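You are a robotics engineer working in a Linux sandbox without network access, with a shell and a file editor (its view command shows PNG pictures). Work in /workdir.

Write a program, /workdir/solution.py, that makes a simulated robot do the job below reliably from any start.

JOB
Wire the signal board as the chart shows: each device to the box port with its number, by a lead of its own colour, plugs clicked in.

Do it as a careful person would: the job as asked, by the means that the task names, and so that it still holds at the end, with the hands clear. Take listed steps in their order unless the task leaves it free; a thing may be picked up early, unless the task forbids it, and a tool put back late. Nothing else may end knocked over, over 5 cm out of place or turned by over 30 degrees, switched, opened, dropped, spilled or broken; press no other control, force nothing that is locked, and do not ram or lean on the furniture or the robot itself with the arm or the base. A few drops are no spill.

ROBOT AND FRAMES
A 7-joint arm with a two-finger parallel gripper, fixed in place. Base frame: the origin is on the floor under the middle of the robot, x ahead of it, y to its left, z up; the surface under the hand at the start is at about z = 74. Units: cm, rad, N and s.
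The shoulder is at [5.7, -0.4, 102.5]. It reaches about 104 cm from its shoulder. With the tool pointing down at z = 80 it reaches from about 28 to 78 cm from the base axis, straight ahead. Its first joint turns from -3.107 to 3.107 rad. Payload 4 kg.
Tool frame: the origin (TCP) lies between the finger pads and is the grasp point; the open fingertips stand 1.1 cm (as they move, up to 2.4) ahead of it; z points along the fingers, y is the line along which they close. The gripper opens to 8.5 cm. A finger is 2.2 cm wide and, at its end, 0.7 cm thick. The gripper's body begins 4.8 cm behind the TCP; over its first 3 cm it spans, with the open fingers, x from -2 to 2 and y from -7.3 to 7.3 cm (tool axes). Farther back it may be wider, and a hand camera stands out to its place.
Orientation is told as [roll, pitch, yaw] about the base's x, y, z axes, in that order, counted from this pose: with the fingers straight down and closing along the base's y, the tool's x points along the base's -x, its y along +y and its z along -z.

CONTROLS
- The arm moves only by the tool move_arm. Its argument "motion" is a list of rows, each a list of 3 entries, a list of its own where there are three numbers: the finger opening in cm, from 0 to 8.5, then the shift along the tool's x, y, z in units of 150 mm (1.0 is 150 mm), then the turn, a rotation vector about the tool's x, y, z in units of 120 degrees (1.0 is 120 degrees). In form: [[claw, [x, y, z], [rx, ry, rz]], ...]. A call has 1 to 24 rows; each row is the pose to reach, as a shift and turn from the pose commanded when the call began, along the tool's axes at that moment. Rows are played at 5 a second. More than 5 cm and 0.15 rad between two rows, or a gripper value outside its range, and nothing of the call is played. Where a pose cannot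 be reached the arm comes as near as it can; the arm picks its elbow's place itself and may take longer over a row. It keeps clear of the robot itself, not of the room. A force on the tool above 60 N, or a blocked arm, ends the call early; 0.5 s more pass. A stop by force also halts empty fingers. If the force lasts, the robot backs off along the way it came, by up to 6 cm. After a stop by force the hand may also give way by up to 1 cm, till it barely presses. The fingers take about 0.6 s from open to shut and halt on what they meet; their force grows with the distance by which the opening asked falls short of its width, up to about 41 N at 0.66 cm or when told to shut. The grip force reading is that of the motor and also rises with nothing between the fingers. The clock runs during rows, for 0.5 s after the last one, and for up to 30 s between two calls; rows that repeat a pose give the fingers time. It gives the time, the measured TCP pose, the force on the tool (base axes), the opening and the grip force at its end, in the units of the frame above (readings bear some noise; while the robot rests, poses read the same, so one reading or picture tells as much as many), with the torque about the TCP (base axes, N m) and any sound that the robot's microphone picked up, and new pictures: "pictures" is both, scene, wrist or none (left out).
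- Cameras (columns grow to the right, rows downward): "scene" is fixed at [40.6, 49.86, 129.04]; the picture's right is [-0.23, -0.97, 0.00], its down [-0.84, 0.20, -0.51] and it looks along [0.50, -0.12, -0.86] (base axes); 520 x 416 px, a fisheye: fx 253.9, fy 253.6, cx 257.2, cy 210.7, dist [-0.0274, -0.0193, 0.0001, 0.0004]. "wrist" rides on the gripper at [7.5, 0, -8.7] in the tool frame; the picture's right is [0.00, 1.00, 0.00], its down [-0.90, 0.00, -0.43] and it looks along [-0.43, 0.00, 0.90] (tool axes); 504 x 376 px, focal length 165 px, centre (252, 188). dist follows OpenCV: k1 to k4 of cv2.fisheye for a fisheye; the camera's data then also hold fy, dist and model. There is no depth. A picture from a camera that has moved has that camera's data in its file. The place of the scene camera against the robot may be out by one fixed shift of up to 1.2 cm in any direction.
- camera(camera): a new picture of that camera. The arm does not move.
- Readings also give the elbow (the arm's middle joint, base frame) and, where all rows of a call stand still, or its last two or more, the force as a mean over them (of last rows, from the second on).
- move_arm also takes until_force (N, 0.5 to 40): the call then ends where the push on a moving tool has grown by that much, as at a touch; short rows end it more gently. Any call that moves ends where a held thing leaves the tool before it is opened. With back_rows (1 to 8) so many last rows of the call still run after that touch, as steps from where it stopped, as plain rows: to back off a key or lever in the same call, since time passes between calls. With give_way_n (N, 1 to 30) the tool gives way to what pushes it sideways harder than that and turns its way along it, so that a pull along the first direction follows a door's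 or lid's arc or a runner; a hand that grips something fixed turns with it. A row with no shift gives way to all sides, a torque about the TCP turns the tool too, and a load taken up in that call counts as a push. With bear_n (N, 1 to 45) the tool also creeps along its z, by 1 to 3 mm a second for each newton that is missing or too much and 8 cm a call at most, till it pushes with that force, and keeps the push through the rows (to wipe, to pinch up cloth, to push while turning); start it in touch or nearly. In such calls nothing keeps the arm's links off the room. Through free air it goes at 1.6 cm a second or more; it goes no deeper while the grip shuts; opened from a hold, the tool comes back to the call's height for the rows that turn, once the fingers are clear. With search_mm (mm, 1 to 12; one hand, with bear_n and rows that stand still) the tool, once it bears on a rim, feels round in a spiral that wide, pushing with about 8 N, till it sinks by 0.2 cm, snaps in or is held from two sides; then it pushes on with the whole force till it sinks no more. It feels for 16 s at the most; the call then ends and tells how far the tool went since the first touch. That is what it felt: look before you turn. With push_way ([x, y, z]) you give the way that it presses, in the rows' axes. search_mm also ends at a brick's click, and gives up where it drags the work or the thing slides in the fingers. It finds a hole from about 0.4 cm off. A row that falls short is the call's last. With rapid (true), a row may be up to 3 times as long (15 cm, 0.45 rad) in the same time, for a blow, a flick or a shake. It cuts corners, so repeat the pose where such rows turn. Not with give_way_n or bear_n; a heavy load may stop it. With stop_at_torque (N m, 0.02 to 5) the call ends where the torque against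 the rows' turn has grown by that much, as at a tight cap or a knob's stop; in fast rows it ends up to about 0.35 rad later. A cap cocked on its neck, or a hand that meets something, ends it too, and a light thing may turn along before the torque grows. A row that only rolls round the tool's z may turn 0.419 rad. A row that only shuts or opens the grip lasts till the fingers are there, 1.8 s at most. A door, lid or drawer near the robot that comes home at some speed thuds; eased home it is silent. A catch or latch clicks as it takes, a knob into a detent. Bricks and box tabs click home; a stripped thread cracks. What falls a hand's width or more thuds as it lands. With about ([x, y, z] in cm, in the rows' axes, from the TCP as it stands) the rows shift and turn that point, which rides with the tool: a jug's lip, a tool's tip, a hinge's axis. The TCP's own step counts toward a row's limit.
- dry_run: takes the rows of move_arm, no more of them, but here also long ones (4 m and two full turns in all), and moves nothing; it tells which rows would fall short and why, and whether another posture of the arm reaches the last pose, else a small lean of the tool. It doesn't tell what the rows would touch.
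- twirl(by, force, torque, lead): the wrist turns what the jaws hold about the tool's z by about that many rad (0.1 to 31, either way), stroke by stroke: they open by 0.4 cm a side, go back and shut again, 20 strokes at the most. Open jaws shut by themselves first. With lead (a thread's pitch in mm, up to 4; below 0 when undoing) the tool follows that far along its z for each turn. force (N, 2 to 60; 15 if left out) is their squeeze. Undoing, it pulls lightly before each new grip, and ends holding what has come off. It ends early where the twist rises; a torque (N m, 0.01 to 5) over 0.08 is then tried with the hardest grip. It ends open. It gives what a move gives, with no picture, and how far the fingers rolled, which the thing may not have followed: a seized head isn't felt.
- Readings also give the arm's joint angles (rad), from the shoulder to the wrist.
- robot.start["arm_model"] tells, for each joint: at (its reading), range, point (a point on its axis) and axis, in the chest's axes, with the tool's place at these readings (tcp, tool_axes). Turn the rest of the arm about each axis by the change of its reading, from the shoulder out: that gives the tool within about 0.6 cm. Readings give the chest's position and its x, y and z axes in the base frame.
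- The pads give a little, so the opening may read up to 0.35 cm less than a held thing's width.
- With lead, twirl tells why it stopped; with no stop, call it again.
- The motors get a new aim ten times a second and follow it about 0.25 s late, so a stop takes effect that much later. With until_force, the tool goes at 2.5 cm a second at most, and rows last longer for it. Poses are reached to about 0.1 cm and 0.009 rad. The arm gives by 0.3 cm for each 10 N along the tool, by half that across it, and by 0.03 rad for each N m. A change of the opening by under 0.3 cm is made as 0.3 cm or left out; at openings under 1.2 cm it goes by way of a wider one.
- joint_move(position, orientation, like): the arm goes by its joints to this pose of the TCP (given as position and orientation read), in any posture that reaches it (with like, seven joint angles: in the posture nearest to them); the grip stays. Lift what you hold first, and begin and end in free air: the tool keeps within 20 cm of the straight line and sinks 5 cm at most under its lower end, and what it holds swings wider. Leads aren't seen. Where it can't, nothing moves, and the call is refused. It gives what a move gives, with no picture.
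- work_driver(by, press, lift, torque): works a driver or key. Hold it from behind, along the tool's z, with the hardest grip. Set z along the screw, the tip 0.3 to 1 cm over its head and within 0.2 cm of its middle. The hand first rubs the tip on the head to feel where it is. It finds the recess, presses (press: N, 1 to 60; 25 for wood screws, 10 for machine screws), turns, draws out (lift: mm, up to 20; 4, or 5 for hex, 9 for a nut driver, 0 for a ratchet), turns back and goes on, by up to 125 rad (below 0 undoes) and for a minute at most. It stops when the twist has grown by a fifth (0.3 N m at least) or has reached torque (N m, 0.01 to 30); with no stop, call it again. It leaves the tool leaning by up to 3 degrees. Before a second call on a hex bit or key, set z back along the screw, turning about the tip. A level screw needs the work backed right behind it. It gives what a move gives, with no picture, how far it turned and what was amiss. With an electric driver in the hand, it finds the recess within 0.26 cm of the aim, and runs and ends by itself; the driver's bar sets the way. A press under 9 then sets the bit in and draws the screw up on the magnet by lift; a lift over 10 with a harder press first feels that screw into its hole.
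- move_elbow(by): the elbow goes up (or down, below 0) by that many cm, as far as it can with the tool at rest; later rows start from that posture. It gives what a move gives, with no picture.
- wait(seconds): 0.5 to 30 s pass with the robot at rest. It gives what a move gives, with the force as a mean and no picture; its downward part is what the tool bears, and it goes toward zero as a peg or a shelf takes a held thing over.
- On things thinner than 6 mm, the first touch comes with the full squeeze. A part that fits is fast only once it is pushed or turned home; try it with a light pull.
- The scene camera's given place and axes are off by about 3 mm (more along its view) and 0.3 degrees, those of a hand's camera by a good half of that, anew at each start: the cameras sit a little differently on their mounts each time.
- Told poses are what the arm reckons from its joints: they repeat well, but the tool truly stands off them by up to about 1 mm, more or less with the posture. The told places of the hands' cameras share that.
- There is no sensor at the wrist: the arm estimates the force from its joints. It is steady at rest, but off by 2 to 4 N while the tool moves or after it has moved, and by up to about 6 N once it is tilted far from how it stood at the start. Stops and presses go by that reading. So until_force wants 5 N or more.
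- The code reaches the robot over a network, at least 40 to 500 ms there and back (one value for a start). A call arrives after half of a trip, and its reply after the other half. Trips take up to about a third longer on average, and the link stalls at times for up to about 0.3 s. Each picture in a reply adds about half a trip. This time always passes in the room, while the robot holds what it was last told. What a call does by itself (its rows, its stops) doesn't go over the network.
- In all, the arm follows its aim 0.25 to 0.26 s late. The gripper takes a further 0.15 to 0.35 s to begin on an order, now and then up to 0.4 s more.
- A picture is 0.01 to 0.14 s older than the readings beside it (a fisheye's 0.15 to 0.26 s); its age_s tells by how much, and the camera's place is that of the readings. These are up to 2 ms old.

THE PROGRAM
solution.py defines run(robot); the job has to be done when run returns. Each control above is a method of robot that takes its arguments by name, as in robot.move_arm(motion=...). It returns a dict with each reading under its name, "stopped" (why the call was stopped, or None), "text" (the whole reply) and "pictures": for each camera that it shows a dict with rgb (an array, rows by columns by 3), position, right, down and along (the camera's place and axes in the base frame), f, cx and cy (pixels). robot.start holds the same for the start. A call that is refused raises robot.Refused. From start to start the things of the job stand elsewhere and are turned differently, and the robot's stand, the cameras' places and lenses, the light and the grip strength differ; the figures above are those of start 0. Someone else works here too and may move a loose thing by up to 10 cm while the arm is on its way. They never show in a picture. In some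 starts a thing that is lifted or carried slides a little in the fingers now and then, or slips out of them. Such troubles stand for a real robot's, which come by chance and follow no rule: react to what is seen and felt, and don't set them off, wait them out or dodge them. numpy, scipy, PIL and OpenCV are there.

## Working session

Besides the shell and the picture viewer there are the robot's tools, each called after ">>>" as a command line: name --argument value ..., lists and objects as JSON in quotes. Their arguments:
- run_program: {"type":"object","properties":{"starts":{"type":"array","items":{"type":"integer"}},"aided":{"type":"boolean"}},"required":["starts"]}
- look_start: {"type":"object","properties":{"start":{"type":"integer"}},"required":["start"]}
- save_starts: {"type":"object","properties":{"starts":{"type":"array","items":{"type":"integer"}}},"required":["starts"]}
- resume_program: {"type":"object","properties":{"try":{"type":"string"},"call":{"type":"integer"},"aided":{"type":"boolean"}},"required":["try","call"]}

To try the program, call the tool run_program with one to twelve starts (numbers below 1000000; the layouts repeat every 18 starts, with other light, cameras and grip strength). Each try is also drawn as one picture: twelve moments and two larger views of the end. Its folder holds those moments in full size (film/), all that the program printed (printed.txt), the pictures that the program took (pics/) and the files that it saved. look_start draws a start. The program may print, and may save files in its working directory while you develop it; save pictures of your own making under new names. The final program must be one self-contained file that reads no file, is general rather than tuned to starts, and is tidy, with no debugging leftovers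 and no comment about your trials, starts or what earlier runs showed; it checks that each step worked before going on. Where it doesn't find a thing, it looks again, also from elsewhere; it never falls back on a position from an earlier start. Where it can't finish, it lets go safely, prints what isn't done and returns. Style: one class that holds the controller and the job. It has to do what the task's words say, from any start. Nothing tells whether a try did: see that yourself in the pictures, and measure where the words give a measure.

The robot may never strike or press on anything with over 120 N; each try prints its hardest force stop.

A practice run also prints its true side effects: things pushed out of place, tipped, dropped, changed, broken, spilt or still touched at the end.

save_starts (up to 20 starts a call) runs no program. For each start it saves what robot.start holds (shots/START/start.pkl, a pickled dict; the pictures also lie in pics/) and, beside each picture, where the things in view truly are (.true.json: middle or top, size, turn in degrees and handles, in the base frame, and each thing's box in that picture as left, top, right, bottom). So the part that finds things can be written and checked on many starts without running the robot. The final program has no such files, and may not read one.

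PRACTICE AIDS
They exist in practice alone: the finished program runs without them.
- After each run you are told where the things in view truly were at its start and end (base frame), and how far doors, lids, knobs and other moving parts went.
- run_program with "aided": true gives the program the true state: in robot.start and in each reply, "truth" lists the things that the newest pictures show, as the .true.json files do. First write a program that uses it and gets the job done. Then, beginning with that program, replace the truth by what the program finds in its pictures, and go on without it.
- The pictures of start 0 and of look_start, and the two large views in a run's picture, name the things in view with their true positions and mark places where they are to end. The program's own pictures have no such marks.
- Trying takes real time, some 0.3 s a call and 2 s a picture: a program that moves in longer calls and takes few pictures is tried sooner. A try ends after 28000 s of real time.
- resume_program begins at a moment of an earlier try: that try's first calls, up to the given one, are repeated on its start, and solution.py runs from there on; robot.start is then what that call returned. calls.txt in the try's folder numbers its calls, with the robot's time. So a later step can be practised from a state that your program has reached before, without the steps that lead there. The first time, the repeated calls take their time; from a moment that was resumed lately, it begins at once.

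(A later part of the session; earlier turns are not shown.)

```bash
cd /workdir; cp src_075/final.txt solution.py; python3 -m py_compile solution.py && echo ok; cat src/70_insert.py
```

```text
ok
    # -------------------------------------------------------------- plugging

    def upright_poses(self, point, bearings, held=None):
        """Tool poses that hold the plug pin down with its tip at the point, the hand off along the bearings."""
        held = held or self.held or USUAL_HOLD
        lean = -np.arctan2(held.way[0], held.way[2])
        axes = attitude(np.column_stack([bearings + np.pi * (lean > 0), 0 * bearings + lean, 0 * bearings]))
        return point - axes @ (held.centre + TIP * held.way), axes

    def rate_bearings(self, socket, held=None):
        """The bearings from which the hand might plug into a socket, and their costs."""
        bearings = np.radians(np.arange(-175, 180, 5))
        positions, axes = self.upright_poses(self.socket_point(socket) - PIN_LENGTH * UP, bearings, held)
        cost = sum(self.pose_cost(positions - back * axes[:, :, 2], axes, READY - 0.5, shyness=0.7) for back in (0, 6))
        finished_side = self.sweep * bearings > 0
        cost += np.abs(np.abs(bearings) - np.pi / 2)
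        cost += 4.0 * ~finished_side if socket[0] == "device" else 1.2 * finished_side
        cost += sum(3 * ramp(np.abs(wrap(bearings - bad)), 0.6, 0.2) for at, bad in self.bad_bearings if at == socket)
        return bearings, cost + np.interp(np.abs(bearings), [0.7, 0.95, 1.4], [9, 2, 0])

    def plan_insertion(self, socket, side=0):
        """The bearing from which the hand best reaches a socket, if need be from the given side."""
        bearings, cost = self.rate_bearings(socket)
        best = int(np.argmin(cost + 7 * (side * bearings < 0)))
        self.trace("insertion", socket, np.degrees(bearings[best]), cost[best])
        if not np.isfinite(cost[best]):
            raise Trouble("the socket cannot be reached")
        return bearings[best]

    def styles_for(self, socket, styles, discount):
        """These ways to pinch a plug, each made dearer by the trouble of reaching the socket in it."""
        extra = []
        for angle in np.radians([lean for lean, _, _ in styles]):
            held = Record(centre=USUAL_HOLD.centre * [np.sign(angle), 1, 1],
                          way=np.array([np.sign(angle) * np.cos(angle), 0, abs(np.sin(angle))]))
            extra.append(min(self.rate_bearings(socket, held)[1].min(), 20))
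        return [(lean, flip, wish + more - min(extra) - discount) for (lean, flip, wish), more in zip(styles, extra)]

    def hover(self, socket, bearing, height):
        positions, axes = self.upright_poses(self.socket_point(socket) + height * UP, np.array([bearing]))
        return self.station(positions[0], axes[0])

    def lane(self):
        return (self.edge + PLATE_SPAN[0]) / 2

    def spot_hanging_end(self, expected):
        """How far from the expected place the held lead's other plug hangs, along u and v; None if it does not show.

        It shows as a round patch of colour with bare ground on most sides, as the cable leaves it on one only.
        """
        shot = self.shoot()
        eye = self.eye(shot)[0]
        offsets = np.column_stack(grid(*[np.arange(-11, 11.1, 0.25)] * 2))
        centres = expected + offsets @ self.board.axes[:, :2].T
        rings = np.multiply.outer([0.45, 1.7], level(np.arange(18) * np.pi / 9))
        pixels = self.project(shot, centres[:, None, None] + rings)
        inside, around = np.moveaxis(sample(self.tint(shot, self.held.colour) * shot.free, pixels), 1, 0)
        covered = np.maximum(around, 1 - sample(shot.free, pixels[:, 1]))
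        beyond = np.min([np.roll(covered, k, 1)[:, :12].max(1) for k in range(18)], 0)
        score = (inside.mean(1) - 0.8 * around.mean(1) - 0.4 * beyond - 0.02 * length(offsets)
                 - 0.35 * self.hidden(centres + 0.3 * (centres - eye), eye))
        for plug in self.loose:
            score[length(pixels.mean((1, 2)) - self.project(shot, plug.centre)) < 7] -= 0.3
        self.trace("HANGS", score.max(), offsets[np.argmax(score)], self.to_board(expected))
        return offsets[np.argmax(score)] if score.max() > 0.45 else None

    def centre_hanging_end(self, expected):
        """Shifts the hand till the held lead's other plug hangs at the expected place; False if it does not show."""
        self.note(self.robot.wait(seconds=3))
        error = self.spot_hanging_end(expected)
        if error is None:
            self.glide(self.aim[0] - 4 * self.board.axes[:, 0], step=0.45, rest=8)
            error = self.spot_hanging_end(expected)
        shift = np.array([4.0, 0.0]) if error is None else -np.clip(error * (np.abs(error) > [0.8, 2.5]), -8, 8)
        if shift.any():
            self.glide(self.aim[0] + self.board.axes[:, :2] @ shift, step=0.45, rest=4)
        return error is not None

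    def carry_lead(self, wire, bearing):
        """Hoists a lead by its held plug, stands its free end in front of the board and goes to the device.

        Gives the point where the free end was stood, which is another one at each try.
        """
        goal = self.hover(wire.device, bearing, 2.0)
        side = -np.sign(bearing)
        offsets = np.arange(-4.0, 14.0)
        u = self.lane() + 1.2 + wire.inwards
        spots = np.column_stack(grid([u], self.slot_v(wire.device[1]) + side * offsets, [-BOARD_HEIGHT]))
        crowded = (6 if wire.landings else 20) * ramp(self.room_at(self.from_board(spots)), 5.0, 0.0)
        spot = spots[np.argmin(np.abs(offsets - LANDINGS[wire.landings % len(LANDINGS)]) + crowded), :2]
        along = heading_of(-side * self.board.axes[:, 1])
        slant = goal[4] + np.radians(42)
        inner = PLATE_SPAN[0] - 3

        def over(u, v, height, heading, lean):
            """The station from which the free end hangs over this spot."""
            offset = 7.5 * level(heading) - 2.0 * wire.bend * level(heading - np.pi / 2)
            return np.array([*(self.from_board([u, v, height]) + offset), heading, lean, 0.0])

        def hoist(here):
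            chains, extra = [], []
            u0, v0, _ = self.to_board(here[:3] - 7.5 * level(here[3]))
            beside = u0 > inner and abs(v0) > PLATE_SPAN[2]
            start = np.array([max(u0, inner), np.sign(v0) * max(abs(v0), 30) if beside else v0])
            gate = np.array([inner, np.sign(v0) * 28]) if beside else spot
            for pull, swing, ease in zip(*grid([0.0, 0.3, 0.6, 1.0], [0.0, 0.5], [0.0, 0.35, 0.7])):
                hoisted = over(*(start + pull * (gate - start)), 30, here[3] + swing * (along - here[3]), slant)
                chain = [(here + hoisted) / 2 + [0, 0, 2, 0, 0, 0], hoisted]
                if beside:
                    chain.append(over(*gate, 30, (hoisted[3] + along) / 2, slant))
                chain.append(over(*spot, 29, along, slant))
                chains.append([here] + [self.eased(station, ease) for station in chain]
                              + [self.eased(over(*spot, 26.5, along, slant - 0.28), ease / 2)])
                extra.append(20 * pull + 10 * swing + 15 * ease)
            return chains, np.array(extra)

        def land(here):
            touching = here - [0, 0, 4, 0, 0.05, 0]
            stood = [over(*spot, height, along, goal[4] * share) for height, share in ((11, 1.0), (13, 0.7), (15, 0.3))]
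            return [[here, touching, low, goal + [0, 0, 2.5, 0, 0, 0], goal] for low in stood], np.array([0, 10, 20])

        if not self.take_route(hoist):
            raise Trouble("there is no way to the front of the board")
        if not self.centre_hanging_end(self.from_board([*spot, 26.5 - HANGING_LENGTH])) and wire.snarls < 2:
            wire.snarls += 1
            raise Trouble("the lead's other plug does not hang free")
        self.trace("hanging")
        if not self.take_route(land, step=1.5):
            raise Trouble("there is no way to the device")
        return self.from_board([*spot, -BOARD_HEIGHT])

    def carry_free_end(self, anchor, socket, bearing):
        """Takes the second plug over the first one to its socket."""
        goal = self.hover(socket, bearing, 2.0)
        base = self.socket_point(anchor)
        raising = np.sign(self.held.way[0])

        def plan(here):
            chains, extra = [], []
            for top, slant in zip(*grid([18.0, 15.0, 12.0], [0.7, 1.0, 0.4])):
                up = np.array([*here[:2], base[2] + 10, here[3], (here[4] + goal[4] + raising * slant) / 2,
                               here[5] / 2])
                up[:2] += 0.2 * (base - here[:3])[:2]
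                over = np.array([*(base + self.board.axes @ [-3, 0, top]), goal[3], goal[4] + raising * slant, 0])
                above = np.array([*goal[:2], base[2] + top - 3, goal[3], goal[4] + raising * 0.35, 0])
                above[:2] += (2 * level(bearing) + 0.2 * (base - goal[:3]))[:2]
                chains.append([here, up, over, above, goal + [0, 0, 3, 0, 0, 0], goal])
                extra.append(3 * (18 - top) + 5 * abs(slant - 0.7))
            return chains, np.array(extra)

        if not self.take_route(plan, rest=2):
            raise Trouble("there is no way to the socket")

    def tip_height(self, socket):
        tip = self.position + self.axes @ (self.held.centre + TIP * self.held.way)
        return tip[2] - self.socket_point(socket)[2]

    def peck(self, socket, position, axes, clear, force):
        """Lowers the pin at one spot till it bears with this force; gives how high its tip then is over the board."""
        over = position + clear * UP
        lifted = np.append(self.aim[0][:2], over[2])
        self.play(self.line(lifted, axes, 1.0) + self.line(over, axes, 1.0, (lifted, axes)))
        self.glide(position + (clear - 0.7 - 0.1 * force) * UP, step=0.12, until_force=force)
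        return self.tip_height(socket)

    def feel_top(self, socket, position, axes, force):
        """The height at which the pin's tip meets the top beside the socket, where no cable lies."""
        surface = self.peck(socket, position - 1.4 * self.board.axes[:, 0], axes, 0.7, force)
        if surface > 0.25:
            surface = min(surface,
                          self.peck(socket, position + 1.15 * self.board.axes[:, 0], axes, surface + 0.4, force))
        return surface

    def find_hole(self, socket, position, axes, surface, count, force):
        """Feels for the socket with the pin at so many spots round a pose; gives the pose that fits, or None."""
        across = axes[:, 1]
        out = np.cross(across, UP)
        spots = np.column_stack(grid(np.arange(-4, 5), np.arange(-2, 3))).astype(float)
        spots[:, 0] += spots[:, 1] % 2 / 2
        spots *= [0.25, 0.21]
        for a, b in spots[np.argsort(np.hypot(spots[:, 0], 1.7 * spots[:, 1]), kind="stable")][:count]:
            shift = a * out + b * across
            height = self.peck(socket, position + shift, axes, surface + 0.05 * force, force)
            self.trace("peck", float(round(height - surface, 2)))
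            if height < surface - 0.12 - 0.01 * force:
                self.trace("PECKS", socket, round(surface, 2), "@", np.array([a, b]), force)
                return position + shift
        self.trace("pecks", surface, "@", force)
        return None

    def straighten(self, socket, offset, surface, share):
        """Turns the hand about the pin in the socket, taking this share of the socket's offset to be a tilt."""
        if length(offset) > 0.2:
            position, axes = self.aim
            pivot = self.socket_point(socket) + (surface - 0.3) * UP
            tilt = turn(np.cross(UP, -share * offset / max(length(offset) / 0.6, 1)) / TIP)
            self.glide(pivot + tilt @ (position - pivot), tilt @ axes, step=0.3)

    def entries(self, socket, position, axes, bearing):
        """The shifts to the sides from which the pin has room to slide to its socket."""
        shifts = np.vstack([reach * level(bearing + ENTRIES) for reach in (3.4, 2.2)])
        room = self.fixture_gap(self.socket_point(socket) + shifts + 2.5 * UP) > 1.7
        cost = self.pose_cost(position + shifts, np.array([axes] * len(shifts)), READY - 0.5)
        return shifts[room & np.isfinite(cost)]

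    def slide_in(self, socket, position, axes, surface, entry):
        """Slides the pin low to the socket from one side, which pushes cables out of its way; True if it sinks in."""
        low = position + (min(surface, 0.2) + 0.15) * UP
        corners = [self.aim[0], low + 7 * UP, low + entry + 7 * UP, low + entry + 1.4 * UP]
        self.play([pose for a, b in zip(corners, corners[1:]) for pose in self.line(b, axes, 1.2, (a, axes))])
        self.glide(low + entry, step=0.3, until_force=7)
        if self.glide(low, step=0.3, rest=1, until_force=8):
            self.glide(low - 0.55 * UP, step=0.15, until_force=7)
        self.trace("SLID", entry @ self.board.axes, self.tip_height(socket) - surface)
        return self.tip_height(socket) < min(surface, 0.2) - 0.2

    def push_home(self, socket, surface, pushes):
        """Pushes the plug in, rocking it in widening circles, as it jams unless it stands straight."""
        position, axes = self.aim
        straight = position + axes @ self.held.centre
        drift = np.zeros(3)
        for radius, force in pushes:
            sink = np.clip(0.07 * (force + self.idle - self.reply["ft_force"][2]), 0.05, 0.7)
            position = position - np.clip(0.6 * drift, -0.1, 0.1) - sink * UP
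            circle = [(position + radius * level(a), axes) for a in np.linspace(0, 2.25 * np.pi, 10 * (radius > 0))]
            self.play(self.line(position, axes, 0.25) + circle + [(position, axes)])
            drift = (self.position + self.axes @ self.held.centre - straight) * [1, 1, 0]
            self.trace("push", "%.2f/%.0f" % (self.tip_height(socket) - surface, self.reply["ft_force"][2] - self.idle))
            if self.clicked or self.tip_height(socket) < surface - PIN_LENGTH - 0.7:
                break
        self.trace("PUSH", self.clicked, "@", (self.position + self.axes @ self.held.centre - self.socket_point(socket))[:2], (straight - self.socket_point(socket))[:2])
        self.glide(self.position + 0.05 * UP, axes, step=0.5)
        return self.clicked

    def insert(self, socket, bearing):
        """Plugs the held plug into a socket, lets go and backs away."""
        self.check_hold()
        self.idle = self.reply["ft_force"][2]
        self.clicked = False
        positions, axes = self.upright_poses(self.socket_point(socket), np.array([bearing]))
        position, axes = positions[0], axes[0]
        hole, felt = position, 0
        for number, entry in enumerate([None, None, *self.entries(socket, position, axes, bearing)[:4]]):
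            if number == 1 and felt:
                continue
            count, force = (21, 11) if number % 2 and not felt else (11, 6)
            surface = self.feel_top(socket, hole, axes, force)
            if surface < -0.35 - 0.025 * force:
                raise Trouble("the plug has turned in the fingers")
            sunk = entry is not None and self.slide_in(socket, hole, axes, surface, entry)
            found = hole if sunk else self.find_hole(socket, hole, axes, surface, count, force)
            if found is not None:
                hole, felt = found, felt + 1
                self.straighten(socket, hole - position, surface, (1.5, 0.5, 1.0, 0.5)[felt % 4])
                if self.push_home(socket, surface, PUSHES if entry is None else PUSHES[:5]):
                    break
            self.check_hold()
        else:
            self.bad_bearings.append((socket, bearing))
            self.blocked = socket if felt else None
            raise Trouble("the plug did not click in")
        self.seated.add(socket)
        self.leave(socket, bearing)

    def leave(self, socket, bearing):
        """Lets go of a seated plug; where its lead catches on the hand, notes both of its plugs as strained."""
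        self.grip(READY - 0.5)
        self.held = None
        out, pulls = self.back_away(socket, bearing, 6)
        if not out:
            self.glide(self.aim[0] - 3 * self.axes[:, 2] + 5 * UP, step=0.5)
        if pulls:
            wire, = (wire for wire in self.wires if socket in (wire.device, wire.port))
            self.note_strain(wire)
        self.opening = READY

    def note_strain(self, wire):
        self.strained.update({end: wire for end in self.seated_of(wire) if self.pressed.count(end) < 3})

    def back_away(self, socket, bearing, tries):
        """Draws the hand from a socket; gives whether it got out of the leads' reach, and how often one pulled at it.

        A lead with both ends in may have looped round the hand, mostly from below,
        so the hand first rises at a port, and tries other ways out where it feels a pull.
        """
        position, axes = self.aim
        back, out = -axes[:, 2], level(bearing)
        side = axes[:, 1] * np.sign(axes[:, 1] @ self.board.axes[:, 0]) * (1 if socket[0] == "port" else -1)
        clear = position + 3.2 * back + 0.3 * out
        steps = [9 * UP, 5 * UP, 6.5 * side, 6 * UP - 4 * side, 3 * side + 2 * UP]
        steps.insert(3 if socket[0] == "port" else 0, 0 * UP)
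        steps.sort(key=lambda step: length(step - self.exits.get(socket, np.inf)) > 2)
        legs = np.array([7 * back + 3 * out + 3 * UP, 8 * back + 2 * UP, 3 * back + 7 * UP, 5 * back])
        pulls = 0
        self.glide(clear, axes, step=1.5)
        for start in clear + np.array(steps):
            goals = start + np.vstack([np.zeros(3), legs])
            possible = np.isfinite(self.pose_cost(goals, np.array([axes] * len(goals)), READY, margin=0.3))
            if pulls == tries or not (possible[0] and possible[1:].any()):
                continue
            if self.feel_way(start, axes):
                if self.feel_way(start + legs[np.argmax(possible[1:])], axes):
                    if pulls:
                        self.exits[socket] = start - clear
                    return True, pulls
                self.glide(start, axes, step=1.5)
            self.trace("SNAG", start - clear, self.position - start)
            pulls += 1
            self.glide(clear, axes, step=1.5)
        return False, pulls

    def feel_way(self, position, axes):
        """Moves slowly towards a pose; False if something held the hand back."""
        step = max(0.3, length(position - self.aim[0]) / 23.9)
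        return self.glide(position, axes, step, until_force=7.5) or not self.reply["stopped"]

    def pinch_seated(self, socket, wire, side, higher=0.0):
        """Pinches a plug in its socket, as for plugging or that much higher; gives the bearing of the hand."""
        self.seated.remove(socket)
        try:
            bearing, tip = self.plan_insertion(socket, side), self.socket_point(socket) - PIN_LENGTH * UP
            positions, axes = self.upright_poses(tip, np.array([bearing]))
            self.bad_bearings.append((socket, bearing))
            self.pinch(Record(colour=wire.colour, centre=tip + TIP * UP, way=-UP),
                       Record(position=positions[0] + higher * UP, axes=axes[0], opening=READY, width=2 * PLUG_RADIUS,
                              on_table=False, tolerance=0.55, for_plugging=True))
            self.bad_bearings.pop()
        finally:
            self.seated.add(socket)
        return bearing

    def unplug(self, socket, wire):
        """Takes a plug out of its socket and from among the leads; puts it back if the fingers have caught one."""
        bearing = self.pinch_seated(socket, wire, -wire.bend)
        lifted = self.aim[0] + 3 * UP
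        self.glide(lifted, step=1.0)
        if self.popped or self.still_holds():
            self.seated.remove(socket)
        self.popped = False
        self.check_hold()
        out, pulls = self.back_away(socket, bearing, 2)
        self.check_hold()
        if pulls and not out:
            self.bad_bearings += [(socket, bearing)] * 2
            self.glide(lifted, step=1.5)
            self.insert(socket, bearing)
            raise Trouble("another lead was caught in the fingers")

    def press_again(self, socket, wire):
        """Pushes home a plug that may have been drawn part of the way out."""
        self.trace("PRESS", socket)
        self.pressed.append(socket)
        bearing = self.pinch_seated(socket, wire, 0)
        self.idle, self.clicked = self.reply["ft_force"][2], False
        self.push_home(socket, 0.0, PUSHES[:5])
        self.leave(socket, bearing)

    def turn_neighbour(self, socket):
        """Turns a plug of the lead that passes nearest to a blocked socket, so that its cable takes another course."""
        point = self.socket_point(socket)
        ends = [(segment_distance(point, self.socket_point(wire.device), self.socket_point(wire.port))
                 + 0.2 * length(self.socket_point(end) - point) + 1.5 * self.turned.count(end), end, wire)
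                for wire in self.wires if len(self.seated_of(wire)) == 2 for end in self.seated_of(wire)]
        if not ends:
            return
        _, end, wire = min(ends, key=lambda entry: entry[0])
        self.turned.append(end)
        bearing = self.pinch_seated(end, wire, 0, higher=0.6)
        self.seated.remove(end)
        arcs = []
        for way in (1, -1):
            bearings = bearing + way * np.radians(np.arange(0, 101, 5))
            positions, axes = self.upright_poses(self.socket_point(end) - PIN_LENGTH * UP, bearings)
            possible = np.isfinite(sum(self.pose_cost(positions - back * axes[:, :, 2], axes, READY)
                                       for back in (0, 6)))
            possible &= self.awkwardness(self.follow(self.joints, positions[None], axes[None])[0][0]) < 3
            arcs.append(list(zip(bearings, positions, axes))[:max(1, np.cumprod(possible).sum())])
        self.seated.add(end)
        bearings, positions, axes = zip(*max(arcs, key=len))
        self.trace("TURN", end, np.degrees([bearings[0], bearings[-1]]))
        self.play(list(zip(positions, axes)), until_force=15)
        self.leave(end, bearings[-1])
```

```bash
cd /workdir; cat src/80_job.py src/99_tail.py
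```

```text
    # ------------------------------------------------------------------- job

    def trace(self, *words):
        pass

    def survey(self):
        """Finds the board, the chart and the leads, and calibrates the hand's camera on the way."""
        self.take_ready_posture()
        self.grip(READY)
        for x, y in ((58, 6), (58, -20), (58, 30), (45, 0), (72, 0)):
            shot = self.look(np.array([x, y, self.table + BOARD_HEIGHT]), 44, 0, 0.25)
            if shot:
                self.read_white(shot)
                self.board = self.spot_board(shot)
            if self.board:
                break
        else:
            raise Trouble("the board was not found")
        self.chart = Record(origin=self.board.origin, axes=self.board.axes, low=(20, -60, -9), high=(60, 60, 28))
        overview = shot
        for aside in (0, 15, -15):
            shot = self.look(self.from_board([26, aside, 0]), 48, 0, 0.7)
            if shot and self.find_chart(shot):
                break
        views = [self.look(self.from_board([3, v, 0]), distance, heading, lean) for v, distance, heading, lean in
                 ((4, 20, 1.5, 0.35), (0, 21, 0, 0.1), (0, 20, 0, 0.65), (-4, 20, -1.5, 0.35))]
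        height = self.feel_height()
        scans = [self.look(self.from_board([u, v, -BOARD_HEIGHT]), 30, 0, 0.1) for u, v in
                 ((-4, -28), (18, -28), (18, 30), (-4, 30))]
        views, scans = [s for s in views if s], [s for s in scans if s]
        if not self.calibrate(views + scans, height):
            raise Trouble("the board could not be measured")
        self.find_edge(overview)
        self.wires = self.read_wiring(views)
        if not self.wires:
            raise Trouble("the labels could not be read")
        self.sweep = 1 if self.to_board(self.arm.point[0])[1] < 0 else -1
        self.wires.sort(key=lambda wire: self.sweep * wire.port[1])
        u, v = np.meshgrid(np.arange(self.edge - 3, 40, 0.4), np.arange(-60, 60, 0.4), indexing="ij")
        self.ground = self.from_board(np.stack([u, v, 0 * u + 0.3 - BOARD_HEIGHT], -1))
        self.clutter = np.zeros(u.shape, bool)
        for shot in scans:
            self.take_stock(shot)

    def scan(self, point, distance=28):
        shot = self.look(point, distance, heading_of(point), 0.15, strict=0.5)
        return self.take_stock(shot) if shot else []

    def scan_table(self):
        for u, v in ((-4, -28), (18, -30), (18, 30), (-4, 30), (-12, 0),
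                     (30, 36), (30, -36), (4, 48), (4, -48), (17, 0)):
            self.scan(self.from_board([u, v, -BOARD_HEIGHT]), 30)

    def best_of(self, plugs, rate, styles):
        """The plug with the least sum of its rating and its grasp's cost, and that grasp, if it has one."""
        plugs = sorted((plug for plug in plugs if np.isfinite(rate(plug))), key=rate)
        best = (np.inf, plugs[0] if plugs else None, None)
        for plug in plugs:
            grasp = rate(plug) < best[0] and self.any_grasp(plug, styles)
            if grasp and rate(plug) + grasp.cost < best[0]:
                best = (rate(plug) + grasp.cost, plug, grasp)
        return best[1:]

    def search(self, wire, points, rate):
        """Looks round each point in turn for a plug in any attitude; gives the first and its grasp, if it has one."""
        for point, lean in points:
            ahead, left, _ = self.board.axes.T
            plugs = self.inspect(wire.colour, point, left, 8.0, heading_of(ahead), 5.0, lean)
            plugs = [plug for plug in plugs if np.isfinite(rate(plug))]
            if plugs and self.seated_of(wire):
                plugs = [min(plugs, key=rate)]
            if plugs:
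                return self.best_of(plugs, rate, wire.styles)
        return None, None

    def surroundings(self, point):
        """Points on the table that cover the area round this one, nearest first, each with a lean to look at it."""
        u, v, _ = self.to_board(point)
        places = [(np.clip(u + a, self.lane(), 18), v + b, 1 - BOARD_HEIGHT)
                  for a in (0, -11, 11) for b in (0, -11, 11)]
        places = sorted(set(places), key=lambda place: np.hypot(place[0] - u, place[1] - v))
        return [(point, 0.2) for point in self.from_board(places)]

    @staticmethod
    def is_known(plug, others):
        return any(length(plug.centre - other.centre) < 1.2 and plug.way @ other.way > 0.9 for other in others)

    def find_lead(self, wire, bend):
        """A plug of a loose lead of the wire's colour, and a grasp for it if it could be measured and has one.

        Leads in front of the board go first, then those on the side where it is finished, while few arch in the way.
        """
        free_ends = [other.end for other in self.wires
                     if other.colour == wire.colour and len(self.seated_of(other)) == 1]

        def rate(plug):
            u, v, _ = self.to_board(plug.centre)
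            if any(length(plug.centre - end) < 2.5 for end in free_ends):
                return np.inf
            in_lane = u < PLATE_SPAN[0] and abs(v) < PLATE_SPAN[2] + 3
            return u / 3 - 9 * (1.3 if in_lane else self.sweep * np.sign(v)) - 2.5 * bend * self.bend_of(plug)

        while self.stale:
            self.scan(self.stale.pop())
        if wire.end is not None:
            point, wire.end = wire.end, None
            plug, grasp = self.search(
                wire, self.surroundings(point),
                lambda p: np.inf if self.is_known(p, wire.others) else length(p.centre - point) / 2)
            if plug:
                wire.bend = self.bend_of(plug) or wire.bend * (length(plug.centre - point) < 2.5)
                return plug, grasp
        scanned = False
        for _ in range(5):
            plug, grasp = self.best_of([p for p in self.loose if p.colour == wire.colour], rate, wire.styles)
            if plug and (grasp is None or self.missed(plug) >= 2):
                return plug, None
            if plug:
                self.trace("chosen", plug.colour, self.to_board(plug.centre), np.degrees(heading_of(plug.way)), grasp.for_plugging, self.bend_of(plug))
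                rough, heading = plug, heading_of(plug.centre)
                heading += 0.5 * wrap(heading_of(rough.way) - heading) * grasp.for_plugging
                plugs = self.inspect(wire.colour, rough.centre, unit(np.cross(UP, rough.way)), 2.0, heading, 3.5)
                plug, grasp = self.best_of(plugs, lambda p: 3 * length(p.centre - rough.centre), wire.styles)
                if plug is None:
                    self.misses.append(rough.centre)
                    self.forget(rough)
                    self.scan(rough.centre)
            elif scanned:
                places = [(u, v, 1 - BOARD_HEIGHT) for u in (self.lane() + 2, 2, 13) for v in (-22, -11, 0, 11, 22)]
                plug, grasp = self.search(wire, [(point, 0.2) for point in self.from_board(places)], rate)
            else:
                self.scan_table()
                scanned = True
            if plug:
                wire.bend = self.bend_of(plug)
                return plug, grasp
        wire.steps += 3
        raise Trouble("no %s lead could be found" % wire.colour)

    def hangs_over_edge(self, point):
        """Whether a lead was last seen crossing the table's front edge near this point."""
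        local = self.to_board(self.ground)
        strip = (np.abs(local[..., 0] - self.edge - 0.3) < 0.5) & (np.abs(local[..., 1] - self.to_board(point)[1]) < 10)
        return self.clutter[strip].sum() >= 3

    def find_free_end(self, wire, anchor):
        """The measured second plug of a lead that has one end in the anchor socket, and its grasp, if it has one."""
        base = self.socket_point(anchor)

        def rate(plug):
            lying = plug.centre[2] < self.table + PLUG_RADIUS + 0.1
            if self.is_known(plug, wire.others) or length(plug.centre - base) > 28 or (lying and self.bend_of(plug)):
                return np.inf
            return (length(plug.centre - wire.end) / 4 + 3 * lying
                    + 2 * ramp(plug.way @ unit(base - plug.centre), 0, 0.7))

        places = [place for place in self.surroundings(wire.end) if length(place[0] - base) < 24]
        places.insert(1, (self.from_board([PLATE_SPAN[0] - 0.6, self.to_board(wire.end)[1], 2.5 - BOARD_HEIGHT]), 0.7))
        return self.search(wire, places, rate)

    def take_lead(self, wire):
        """Takes a loose lead by one plug; False if it first had to be laid within reach."""
        plug, grasp = self.find_lead(wire, -np.sign(self.plan_insertion(wire.device)))
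        wire.end = plug.centre
        wire.others = [p for p in self.loose if p.colour == wire.colour and length(p.centre - plug.centre) > 5.5]
        trailing = not self.bend_of(plug) and (self.hangs_over_edge(plug.centre)
                                               or self.to_board(plug.centre - 10 * plug.way)[0] < self.edge)
        awkward = grasp and ((wire.moves < 3 and grasp.cost > 10) or (wire.moves == 0 and plug.score < 0.8))
        if grasp is None or self.missed(plug) >= 2 or (awkward and not trailing):
            wire.moves += 1
            place = self.draw_aside(plug)
            if place is not None:
                wire.end = place
                return False
        if grasp is None:
            self.forget(plug)
            wire.end = None
            raise Trouble("the plug cannot be got at")
        self.take(plug, grasp)
        self.stale.append(plug.centre - 4 * plug.way)
        self.loose = [p for p in self.loose if p.colour != plug.colour or length(p.centre - plug.centre) > 5.5]
        if not grasp.for_plugging:
            wire.end, wire.moves = self.lay_within_reach(wire.styles, wire.bend, trailing), wire.moves + 1
            return False
        self.clutter &= segment_distance(self.ground, plug.centre + 2 * plug.way, plug.centre - 17 * plug.way) > 6
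        return True

    def plug_first_end(self, wire):
        bearing = self.plan_insertion(wire.device, -wire.bend)
        wire.end = self.carry_lead(wire, bearing)
        wire.moves, wire.places, wire.landings = 0, [], wire.landings + 1
        if wire.landings > 1:
            self.bad_bearings.append((wire.device, bearing))
        self.insert(wire.device, bearing)

    def land_again(self, wire, anchor):
        """Unplugs a lead whose free end is lost or of no use as it lies, and stands that end at another place."""
        if self.hangs_over_edge(wire.end):
            wire.inwards = min(wire.inwards + 2.7, 3.5)
        elif wire.moves < 4:
            wire.inwards = wire.inwards - 1.5 if wire.inwards > -1 else 1.5
        self.forgive(wire.end)
        self.unplug(anchor, wire)
        self.plug_first_end(wire)

    def seated_of(self, wire):
        return [socket for socket in (wire.device, wire.port) if socket in self.seated]

    def advance(self, wire):
        """Takes the next step that a wire needs."""
        if self.held is not None:
            self.let_go()
        if not self.seated_of(wire):
            wire.styles = self.styles_for(wire.device, STEEP, wire.moves)
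            if self.take_lead(wire):
                self.plug_first_end(wire)
            return
        anchor, = self.seated_of(wire)
        socket = wire.port if anchor == wire.device else wire.device
        wire.styles = self.styles_for(socket, SHALLOW, 2 * wire.moves)
        plug, grasp = self.find_free_end(wire, anchor) if wire.moves < 4 else (None, None)
        self.trace("FREE END", self.to_board(wire.end)[:2], plug and (self.to_board(plug.centre) + [0, 0, 4], np.degrees([heading_of(plug.way), np.arcsin(plug.way[2])]), grasp and grasp.for_plugging))
        if plug:
            wire.end, wire.moves = plug.centre, wire.moves + 1
        if grasp is None:
            place = plug and self.draw_aside(plug, anchor)
            if place is None:
                self.land_again(wire, anchor)
            else:
                wire.end = place
            return
        self.take(plug, grasp)
        if grasp.for_plugging:
            bearing = self.plan_insertion(socket)
            self.carry_free_end(anchor, socket, bearing)
            self.insert(socket, bearing)
        else:
            wire.end = self.stand_free_end(wire)

    def let_go(self):
        """Lowers the held plug onto what is under it and opens the fingers; gives its place."""
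        tip = self.position + self.axes @ (self.held.centre + TIP * self.held.way)
        self.glide(self.position - max(tip[2] - self.table - PLUG_RADIUS, 0) * UP, step=0.4, until_force=7)
        place = self.position + self.axes @ self.held.centre
        self.withdraw()
        return place

    def recover(self, wire):
        """Gets the hand free after a step that failed, laying down what it holds."""
        if self.held is not None:
            place = self.position + self.axes @ self.held.centre
            if not self.seated_of(wire):
                way = np.linspace(wire.end, place, 1 + int(length(place - wire.end) / 20 + 0.7))
                self.stale += [np.append(point[:2], self.table) for point in way]
            wire.end = place
            self.grip(0.0)
            if self.still_holds():
                self.glide(self.aim[0] + 4 * UP, step=1.0)
                try:
                    if self.seated_of(wire):
                        wire.end = self.stand_free_end(wire)
                    else:
                        wire.end = self.lay_within_reach(STEEP, wire.bend)
                except Trouble:
                    wire.end = self.let_go()
                return
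        self.withdraw()
        if self.awkwardness(self.joints) > 2.5:
            self.take_ready_posture()

    def is_empty(self, shot, socket):
        """Whether a picture from nearly above shows the socket's colourless hole, and not yellow blurred with blue."""
        point, circle = self.socket_point(socket), level(np.arange(12) * np.pi / 6)
        sight = self.eye(shot)[0] - point
        pixels = self.project(shot, point + np.multiply.outer([0.15, 1.0, 0.55], circle))
        if length(sight[:2]) > 0.45 * sight[2] or sample(shot.free, pixels).min() < 0.9:
            return False
        hole, ring, _ = np.ptp(sample(shot.rgb / self.white, pixels), axis=-1)
        light = np.percentile(shot.rgb.max(-1)[shot.free > 0], 80)
        blurred = min(sample(self.tint(shot, colour), pixels[2]).max() for colour in ("yellow", "blue")) > 0.25
        return not blurred and hole.mean() < max(0.48 * np.percentile(ring, 30), 0.07 * light)

    def check_sockets(self, known):
        """Looks whether a plug has been pulled out; the known loose plugs are not that one.

        If one was heard, it looks twice and one picture is proof; else it takes two.
        """
        heard, self.popped, count, sightings = self.popped, False, len(self.seated), []
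        places = [self.socket_local(socket)[1] for socket in self.seated] or [0.0]
        for u, margin, way in ((6.5, 2, self.sweep), (9.0, -2, -self.sweep)):
            for v in np.linspace(min(places) - margin, max(places) + margin, 2 + int(np.ptp(places) / 8))[::way]:
                shot = self.look(self.from_board([u, v, 0]), 29, heading_of(self.board.axes[:, 0]), 0.1)
                sightings += [socket for socket in self.seated if shot and self.is_empty(shot, socket)]
            for wire in self.wires:
                for socket in self.seated_of(wire):
                    if sightings.count(socket) >= (1 if heard else 2):
                        self.trace("EMPTY", socket)
                        self.seated.remove(socket)
                        wire.end, wire.moves = self.socket_point(socket), 0
                        wire.others = [plug for plug in known if plug.colour == wire.colour]
            if len(self.seated) < count or not (heard or sightings):
                break

    def next_wire(self, last):
        """The wire to work on: the last one while it is under way, else the first that is not done."""
        waiting = [wire for wire in self.wires if len(self.seated_of(wire)) < 2 and wire.steps < 32]
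        if any(wire is last for wire in waiting) and self.seated_of(last):
            return last
        return min(waiting, key=lambda wire: wire.steps // 8, default=None)

    def work(self):
        """Takes step after step till every wire is done and seen to be so, or has used up its steps."""
        wire, unchecked = self.next_wire(None), False
        while wire:
            known = list(self.loose)
            wire.steps += 1
            if not self.attempt(self.advance, wire):
                self.attempt(self.recover, wire)
            socket, self.blocked = self.blocked, None
            if socket and self.held is None and not self.attempt(self.turn_neighbour, socket):
                self.attempt(self.withdraw)
            unchecked |= self.next_wire(wire) is None
            for _ in range(8):
                if self.strained and not self.popped:
                    socket, its_wire = self.strained.popitem()
                    if socket in self.seated and not self.attempt(self.press_again, socket, its_wire):
                        self.attempt(self.withdraw)
                elif self.popped or unchecked:
                    unchecked = not self.attempt(self.check_sockets, known)
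            wire = self.next_wire(wire)

    def attempt(self, step, *arguments):
        """Whether a step went through; if not, it says why."""
        try:
            step(*arguments)
        except (Trouble, ValueError) as trouble:
            print("Trouble:", trouble)
            self.trace("TROUBLE", trouble)
            return False
        return True

    def run(self):
        try:
            self.survey()
            self.work()
        except Trouble as trouble:
            print("Stopped:", trouble)
        try:
            if self.held is not None:
                self.let_go()
            self.glide(self.raised(self.here(), 32, 0, 0)[:3])
        except Trouble as trouble:
            print("The hand could not be taken clear:", trouble)
        undone = [wire.port[1] + 1 for wire in self.wires if len(self.seated_of(wire)) < 2]
        if not self.wires:
            print("Not done: no device is wired.")
        elif undone:
            print("Not done: the leads to ports", ", ".join(map(str, sorted(undone))))
        else:
            print("Every device is wired to its port.")


def run(robot):
    SignalBoardJob(robot).run()
```

```bash
cd /workdir; cat src/60_grasp.py
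```

```text
    # -------------------------------------------------------------- grasping

    @staticmethod
    def grasp_poses(centres, ways, leans, flips, skews, rolls, bites):
        """Tool poses that pinch a plug's barrel with a corner of the pads.

        The fingers lean towards the camera's side, which is that of the plug's tip
        or, flipped, of its tail; they may be skewed and rolled against the plug,
        and they reach past its axis by the bite.
        """
        pitch = np.arcsin(np.clip(ways[..., 2], -1, 1)) * (1 - 2 * flips)
        heading = heading_of(ways) + np.pi * flips + skews
        axes = (attitude(np.stack([heading, pitch, rolls], -1)) @ DOWN_AXES
                @ attitude(np.stack([0 * leans, leans, 0 * leans], -1)))
        slope = np.maximum(np.abs(np.sin(leans)), 1e-6)
        inward = np.minimum(bites / slope / 2, FINGER_HALF_WIDTH)
        spot = np.stack([np.sign(leans) * (inward - FINGER_HALF_WIDTH), 0 * leans,
                         FINGER_END - (bites - inward * slope) / np.cos(leans)], -1)
        return centres - (axes @ spot[..., None])[..., 0], axes

    def pose_cost(self, positions, axes, opening, margin=0.0, floor=0.1, shyness=2.5):
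        """Cost of hand poses by reach and clearance; inf where one is not possible."""
        points, radii = self.hand_at(positions, axes, opening, with_plug=False)
        gap = self.fixture_gap(points) - radii - margin
        low = points[..., 2] - radii - self.table - 1.5 * margin
        cost = np.full(len(positions), np.inf)
        free = (gap[:, :PADS].min(1) > 0.1) & (gap[:, PADS:].min(1) > 0.4) & (low.min(1) > floor)
        if free.any():
            joints, awkward = self.postures(positions[free], axes[free])
            cost[free] = (awkward + np.where(self.arm_gap(joints) > 1, 0, np.inf) + ramp(gap[free].min(1), 1.2, 0)
                          + shyness * self.tangle(points[free], radii).max(1))
        return cost

    @staticmethod
    def way_back(axes, way):
        """The direction in which fingers with these axes leave a plug without sweeping along it."""
        fingers = axes[..., 2]
        return unit(0.8 * unit((fingers @ way)[..., None] * way - fingers) - fingers + 0.5 * UP)

    def plan_grasp(self, plug, styles, by_pin=False):
        """The best grasp of a plug in one of these styles; all but the rough ones are fit for plugging."""
        raised = plug.centre[2] > self.table + PLUG_RADIUS + 0.2
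        for_plugging = styles is not ROUGH
        places, openings = [0, 1.3], (READY, READY - 0.6)
        if for_plugging:
            places = [GRIP_PLACE, GRIP_PLACE + 0.4]
            skews, rolls, bites = [0, -8, 8], [0], [BITE]
            if raised:
                skews, rolls, bites = [0, -10, 10], range(-180, 180, 15), [BITE, 0.9]
        elif by_pin:
            places, openings, skews, rolls, bites = [2.8, 3.05, 3.35], (1.3,), [0], [0], [BITE]
        elif raised:
            skews, rolls, bites = [0], range(-180, 180, 20), [0.4, 0.9]
        else:
            skews, rolls, bites = [0, -12, 12, -24, 24, -34, 34], [0, -9, 9], [BITE, 0.35]
        style, places, skews, rolls, bites = grid(range(len(styles)), places, np.radians(skews), np.radians(rolls),
                                                  bites)
        leans, flips, wish = np.array(styles)[style].T
        wish = (wish + (places - places[0]) / np.ptp(places) + (8 if for_plugging else 4) * np.abs(skews)
                + 2.5 * np.abs(rolls) * length(plug.way[:2]) + 2 * (bites.max() - bites) + 2 * by_pin)
        positions, axes = self.grasp_poses(plug.centre + np.outer(places, plug.way), plug.way, np.radians(leans),
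                                           flips, skews, rolls, bites)
        cost = np.array([wish + openings[0] - opening + self.pose_cost(positions, axes, opening)
                         + self.crowding(plug, positions, axes, opening + 2.0 * np.abs(skews), by_pin)
                         for opening in openings])
        starts = positions + 5 * self.way_back(axes, plug.way)
        hopeful = cost.min(0) < min(cost.min() + 5, 20)
        cost[:, ~hopeful] = np.inf
        if hopeful.any():
            cost[:, hopeful] += self.pose_cost(starts[hopeful], axes[hopeful], READY, shyness=1.0)
        narrow, best = np.unravel_index(np.argmin(cost), cost.shape)
        if not np.isfinite(cost[narrow, best]):
            return None
        return Record(position=positions[best], axes=axes[best], cost=cost[narrow, best], for_plugging=for_plugging,
                      on_table=for_plugging and not raised, tolerance=0.42 if raised else 0.3,
                      opening=openings[narrow] + 2.0 * abs(skews[best]),
                      width=2 * (PIN[0][1] if by_pin else PLUG_RADIUS))

    def missed(self, plug):
        """How often a plug at this place could not be measured or taken."""
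        return sum(length(plug.centre - point) < 2.2 for point in self.misses)

    def forgive(self, place):
        """Drops the misses at a place whose plug has been moved."""
        self.misses = [point for point in self.misses if length(point - place) > 3]

    def any_grasp(self, plug, styles):
        """A grasp fit for plugging, unless a rough one, by the barrel or the pin, is much better or is due a try."""
        missed, best = self.missed(plug), None
        for number, (kind, by_pin, extra) in enumerate(((styles, False, 0.0), (ROUGH, False, 4.0), (ROUGH, True, 4.0))):
            extra += 10 * (missed > 0 and number != missed % 3)
            grasp = self.plan_grasp(plug, kind, by_pin) if best is None or best.cost > extra + 1 else None
            if grasp and (best is None or grasp.cost + extra < best.cost):
                best = grasp
                best.cost += extra
        if best:
            best.cost += 1.5 * missed
        return best

    def bend_of(self, plug):
        """1 where the lead's other plug lies to the right of this one, -1 to the left, 0 if unknown."""
        right = np.cross(plug.way, UP)
        mates = [other.centre - plug.centre for other in self.loose if other.colour == plug.colour
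                 and 1.5 < length(other.centre - plug.centre) < 7 and other.way @ plug.way > 0.6]
        return np.sign(min(mates, key=lambda m: abs(m @ plug.way) + abs(length(m) - 3.4)) @ right) if mates else 0

    @staticmethod
    def plug_gap(points, plug):
        """About how far points are from a plug and the start of its cable."""
        along = (points - plug.centre) @ plug.way
        aside = length(points - plug.centre - along[..., None] * plug.way)
        return np.min([np.maximum(aside - max(near[1], far[1]), np.maximum(near[0] - along, along - far[0]))
                       for near, far in (CABLE, BOOT, BARREL, NUT, PIN)], 0)

    def crowding(self, plug, positions, axes, openings, by_pin):
        """Grows where the fingertips would come down on leads, or on plugs next to this one."""
        balls = self.hand_balls(0.0)[:PADS]
        spread = balls[:, :3] + np.sign(balls[:, 1:2]) * openings[:, None, None] * [0, 0.5, 0]
        points, radii = positions[:, None] + spread @ np.swapaxes(axes, -1, -2), balls[:, 3]
        low = ramp(points[..., 2] - radii - self.table, 1.5, 0.3) * (radii > 0)
        cost = 8 * (low * (self.room_at(points) < 0.15)).sum(1) / np.maximum(low.sum(1), 4)
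        for other in [p for p in self.loose if 1.3 < length((p.centre - plug.centre)[:2]) < 8] + [plug] * by_pin:
            cost += 14 * ramp((self.plug_gap(points, other) - radii).min(1), 0.12, -0.35)
        return cost

    def inspect(self, colour, point, side, reach, heading, base, lean=0.2):
        """The plugs of this colour within reach of a point, measured from two places."""
        shots = self.look_from([point - base * side, point + base * side], 16 + 0.5 * reach, heading, lean, 0.6)
        if shots is None:
            return []
        self.take_stock(shots[1])
        plugs = self.measure(shots, colour, point, reach)
        for plug in plugs:
            self.forget(plug)
        self.loose += plugs
        self.trace("measured", plugs)
        return plugs

    def forget(self, plug):
        self.loose = [other for other in self.loose if length((other.centre - plug.centre)[:2]) > 1.5]

    def feel_table(self):
        """Lowers the fingertips till they are just clear of the table, and gives its height."""
        position, axes = self.aim
        self.glide(position - 0.6 * UP, step=0.08, until_force=5.5)
        points, radii = self.hand_at(self.position, self.axes, self.opening)
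        height = (points[:, 2] - radii).min()
        if height > self.table + 0.25:
            self.trace("MET table", height - self.table, self.reply["ft_force"], self.reply["stopped"])
            raise Trouble("the fingers met something beside the plug")
        self.glide(np.append(position[:2], self.position[2] + 0.08), axes)
        return height

    def pinch(self, plug, grasp):
        """Closes the fingers on a measured plug, if they get near enough to the planned pose."""
        if self.popped:
            raise Trouble("a plug was heard to come out")
        self.opening = grasp.opening
        back = self.way_back(grasp.axes, plug.way)
        if not self.travel(grasp.position + 5 * back, grasp.axes):
            raise Trouble("the plug is out of reach")
        self.glide(grasp.position + 1.2 * back, step=1.2)
        self.glide(grasp.position, step=0.3, rest=1, until_force=9)
        if length(self.position - grasp.position) > grasp.tolerance:
            self.trace("MET", self.position - grasp.position, back, np.array(self.reply["ft_force"]), self.reply["stopped"], "call", self.robot.n)
            raise Trouble("the fingers met something beside the plug")
        if grasp.on_table:
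            plug.centre[2] += self.feel_table() - self.table
        self.trace("closing")
        width = self.grip(0.0)
        way = self.axes.T @ plug.way
        centre = self.axes.T @ (plug.centre - self.position)
        self.trace("grip", width, self.reply["grip_force"], centre, way, getattr(grasp, "cost", 0.0), np.degrees(angles_of(self.axes)))
        if abs(width - grasp.width) > (0.16 if grasp.for_plugging else 0.12 + 0.22 * grasp.width):
            raise Trouble("the fingers did not close on the plug alone")
        self.held = Record(colour=plug.colour, centre=centre * [1, 0, 1], way=unit(way * [1, 0, 1]), width=grasp.width)

    def take(self, plug, grasp):
        """Pinches a loose plug and lifts it a little."""
        self.misses.append(plug.centre.copy())
        self.pinch(plug, grasp)
        self.forgive(plug.centre)
        self.forget(plug)
        self.glide(grasp.position + 3 * UP, step=1.0)
        self.check_hold()

    def plan_cable_grasp(self, plug):
        """A stretch of cable behind a plug, with room for the fingers on both sides, and a grasp for it."""
        side, behind = level(heading_of(plug.way) + np.pi / 2), plug.centre - 6 * plug.way
        shots = self.look_from([behind - 3.5 * side, behind + 3.5 * side], 17, heading_of(behind), 0.1, 0.6)
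        if shots is None:
            return None, None
        self.take_stock(shots[1])
        back, across, heights, skews = grid(np.arange(4, 13, 0.75), np.arange(-4, 4.01, 0.125), [0.3, 0.8, 1.3],
                                            np.radians(np.arange(-48, 49, 12)))
        centres = plug.centre + np.outer(back, np.cross(UP, side)) + np.outer(across, side)
        centres[:, 2] = self.table + heights
        ways = level(heading_of(plug.way) + skews)

        def tints(colours, offsets):
            spots = np.column_stack(grid([-1.1, 0, 1.1], offsets)) @ np.stack([ways, np.cross(UP, ways)], 1)
            pixels = [self.project(shot, centres[:, None] + spots) for shot in shots]
            return np.array([sample(sum(self.tint(shot, colour) for colour in colours) * shot.free, where).mean(1)
                             for shot, where in zip(shots, pixels)])

        score = (tints([plug.colour], [-0.15, 0.15]).min(0) - 3 * tints(COLOURS, [-1.4, -0.7, 0.7, 1.4]).max(0)
                 - 0.02 * back - 0.03 * np.abs(across) - ramp(self.to_board(centres)[:, 0] - self.edge, 2.5, 1.0))
        kept, style = grid(np.argsort(-score)[:40], range(len(ROUGH)))
        leans, flips, wish = np.array(ROUGH)[style].T
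        positions, axes = self.grasp_poses(centres[kept], ways[kept], np.radians(leans), flips, 0 * leans, 0 * leans,
                                           heights[kept] - 0.12)
        cost = (np.where(score[kept] > 0.2, -10 * score[kept], np.inf) + 3 * wish
                + sum(self.pose_cost(positions + rise * UP, axes, 1.3) for rise in (0, 5)))
        best = int(np.argmin(cost))
        self.trace("cable", score[kept[best]], back[kept[best]], across[kept[best]], heights[kept[best]], cost[best])
        if not np.isfinite(cost[best]):
            return None, None
        return (Record(colour=plug.colour, centre=centres[kept[best]], way=ways[kept[best]]),
                Record(position=positions[best], axes=axes[best], opening=1.3, width=CABLE_PINCHED,
                       on_table=True, tolerance=0.3, for_plugging=False))

    def draw_aside(self, plug, anchor=None):
        """Draws a plug that is hard to get at into the open by its cable; gives its new place, or None if it can't.

        It is drawn towards the anchor, the socket that holds the lead's other plug, rather than away from it.
        """
        cable, grasp = self.plan_cable_grasp(plug)
        if cable is None:
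            return None
        self.take(cable, grasp)
        shifts = 5.5 * level(np.radians(np.arange(0, 360, 20)))
        places = plug.centre + shifts
        room = np.min([self.room_at(places), self.fixture_gap(places), self.to_board(places)[:, 0] - self.edge - 3], 0)
        cost = self.pose_cost(grasp.position + shifts + UP, np.array([grasp.axes] * len(shifts)), READY) - 2 * room
        if anchor:
            cost += np.maximum(shifts @ unit(plug.centre - self.socket_point(anchor)), 0)
        shift = shifts[np.argmin(cost)] * np.isfinite(cost.min())
        self.glide(grasp.position + shift + 2 * UP, step=1.0)
        self.glide(grasp.position + shift + 0.5 * UP, step=0.3, until_force=7)
        self.withdraw()
        self.forgive(plug.centre)
        self.trace("drawn", shift)
        return plug.centre + shift

    def still_holds(self):
        return abs(self.reply["grip_width"] - self.held.width) < 0.12 + 0.27 * self.held.width

    def check_hold(self):
        if not self.still_holds():
            raise Trouble("the plug slipped out of the fingers")

    def withdraw(self):
        """Opens the fingers and draws them back a little."""
        self.grip(max(self.opening, READY))
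        self.held = None
        self.glide(self.aim[0] + 2 * UP - 3 * self.axes[:, 2], step=1.5)

    def lift_across(self, position, axes):
        """Takes a loose lead to a pose; where the board is in between, so high that the other plug passes over it."""
        track = np.linspace(self.position, position, 20) * [1, 1, 0] + (self.table + 1) * UP
        if self.fixture_gap(track[2:-2]).min() > 0.5:
            return self.travel(position, axes)

        def plan(here):
            goal = self.station(position, axes)
            heights, uprights, eases = grid([39.0, 34.0], [0.0, 1.0], [0.0, 0.4, 0.8])
            chains = [[here, *(self.eased(self.raised(end, height, 0, upright), ease) for end in (here, goal)), goal]
                      for height, upright, ease in zip(heights, uprights, eases)]
            return chains, 2 * (39 - heights)

        self.trace("across")
        return self.take_route(plan)

    def set_down(self, centres, ways, cost, styles, bring, bend=0):
        """Brings the held plug to the best of these poses from which it can be taken in the best style, and lets go.

        It is brought in from the side of its mate, so that the two are drawn apart.
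        """
        cost = cost + sum(3 * (length(centres - point) < 4) for point in self.misses)
        order = np.argsort(cost)[:500]
        centres, ways, zero = centres[order], ways[order], np.zeros(len(order))
        lean, flip, _ = min(styles, key=lambda style: style[2])
        positions, axes = self.grasp_poses(centres, ways, zero + np.radians(lean), zero + flip, zero, zero, zero + BITE)
        cost = cost[order] + self.pose_cost(positions, axes, READY) + self.pose_cost(positions + 5 * UP, axes, READY)
        kept, tips = grid(np.argsort(cost)[:120], [0.0, 0.45, -0.45])
        centres, ways = centres[kept], ways[kept]
        side = np.sign(self.held.way[0])
        lean = np.pi / 2 - np.arctan2(abs(self.held.way[0]), self.held.way[2]) + np.arcsin(ways[:, 2]) - tips
        axes = attitude(np.column_stack([heading_of(ways) + np.pi * (side < 0), side * lean, 0 * lean]))
        positions = centres - axes @ self.held.centre + np.outer(0.15 + 1.8 * np.abs(tips), UP)
        starts = positions + 3.5 * UP + 6 * bend * unit(np.cross(ways, UP))
        cost = (cost[kept] + 3 * np.abs(tips) + self.pose_cost(positions, axes, READY, floor=-1.0)
                + self.pose_cost(starts, axes, READY))
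        for best in np.argsort(cost)[:4]:
            if np.isfinite(cost[best]) and bring(starts[best], axes[best]):
                self.glide(positions[best] + 1.5 * UP, step=1.0)
                self.glide(positions[best], step=0.3, until_force=7)
                self.withdraw()
                self.trace("set down", self.to_board(centres[best]), np.degrees(heading_of(ways[best])), tips[best], cost[best])
                return centres[best]
        raise Trouble("there is no place to lay the plug")

    def lay_within_reach(self, styles, bend, trailing=False):
        """Lays a loose lead's plug on a free spot where it can be taken for plugging; gives that spot.

        A lead that trails over the table's edge is taken well in from it.
        """
        start, way = self.position + self.axes @ self.held.centre, self.axes @ self.held.way
        now = heading_of(way) if abs(way[2]) < 0.9 else angles_of(self.axes)[0]
        u, v, heading = grid(np.arange(self.edge + 6, 24, 3.0), range(-48, 49, 3), np.radians(range(-100, 101, 20)))
        centres, ways = self.from_board(np.column_stack([u, v, 0 * u + PLUG_RADIUS - BOARD_HEIGHT])), level(heading)
        mates = centres + 4 * bend * np.cross(ways, UP)
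        room = np.min([np.minimum(self.room_at(spots), self.fixture_gap(spots))
                       for spots in [centres + s * ways for s in (-4, -1, 2, 4)] + [mates]], 0)
        wrist = centres - 27 * ways - self.arm.point[0]
        cost = (length(centres - start) / 10 + 0.7 * np.abs(wrap(heading - now)) + 6 * ramp(room, 4.0, 1.5)
                + 8 * ramp(length(wrist[:, :2]), 62, 72) + 3 * ramp(length(centres[:, :2]), 62, 76)
                + 15 * trailing * ramp(u, self.edge + 24, self.edge + 10)
                + sum(12 * ramp(self.to_board(spots)[:, 0], self.edge + 11, self.edge - 3) ** 2
                      for spots in (centres, mates - 14 * ways, mates + 2 * ways)))
        return self.set_down(centres, ways, np.where(room > 1.5, cost, np.inf), styles, self.lift_across, bend)

    def stand_free_end(self, wire):
        """Stands a lead's second plug on its tip, along the board's front and at a new place; gives that place.

        It keeps its angle to the line from the first plug, so that it does not spring back.
        """
        anchor, = self.seated_of(wire)
        base, start = self.socket_point(anchor), self.position + self.axes @ self.held.centre
        twist = np.clip(wrap(heading_of(self.axes @ self.held.way) - heading_of(start - base)), -0.8, 0.8)
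        u, aside, skew = grid(self.lane() + np.array([1.5, 0, -1.5]), np.arange(-12, 13, 2.0), [-0.25, 0, 0.25])
        tips = self.from_board(np.column_stack([u, self.slot_v(anchor[1]) + aside, 0 * u + 0.4 - BOARD_HEIGHT]))
        ways = unit(level(heading_of(tips - base) + twist + skew) - 0.37 * UP)
        cost = (np.abs(length(tips - base) - 14) / 3 + length(tips - start) / 15 + 2 * np.abs(skew)
                + 3 * ramp(np.abs(ways @ self.board.axes[:, 0]), 0.5, 0.95)
                + 6 * ramp(self.room_at(tips - 1.5 * ways), 4.0, 1.0)
                + sum(3 * ramp(length(tips - TIP * ways - place), 6, 2) for place in wire.places))
        wire.places.append(self.set_down(tips - TIP * ways, ways, cost, wire.styles, self.travel))
        return wire.places[-1]
```

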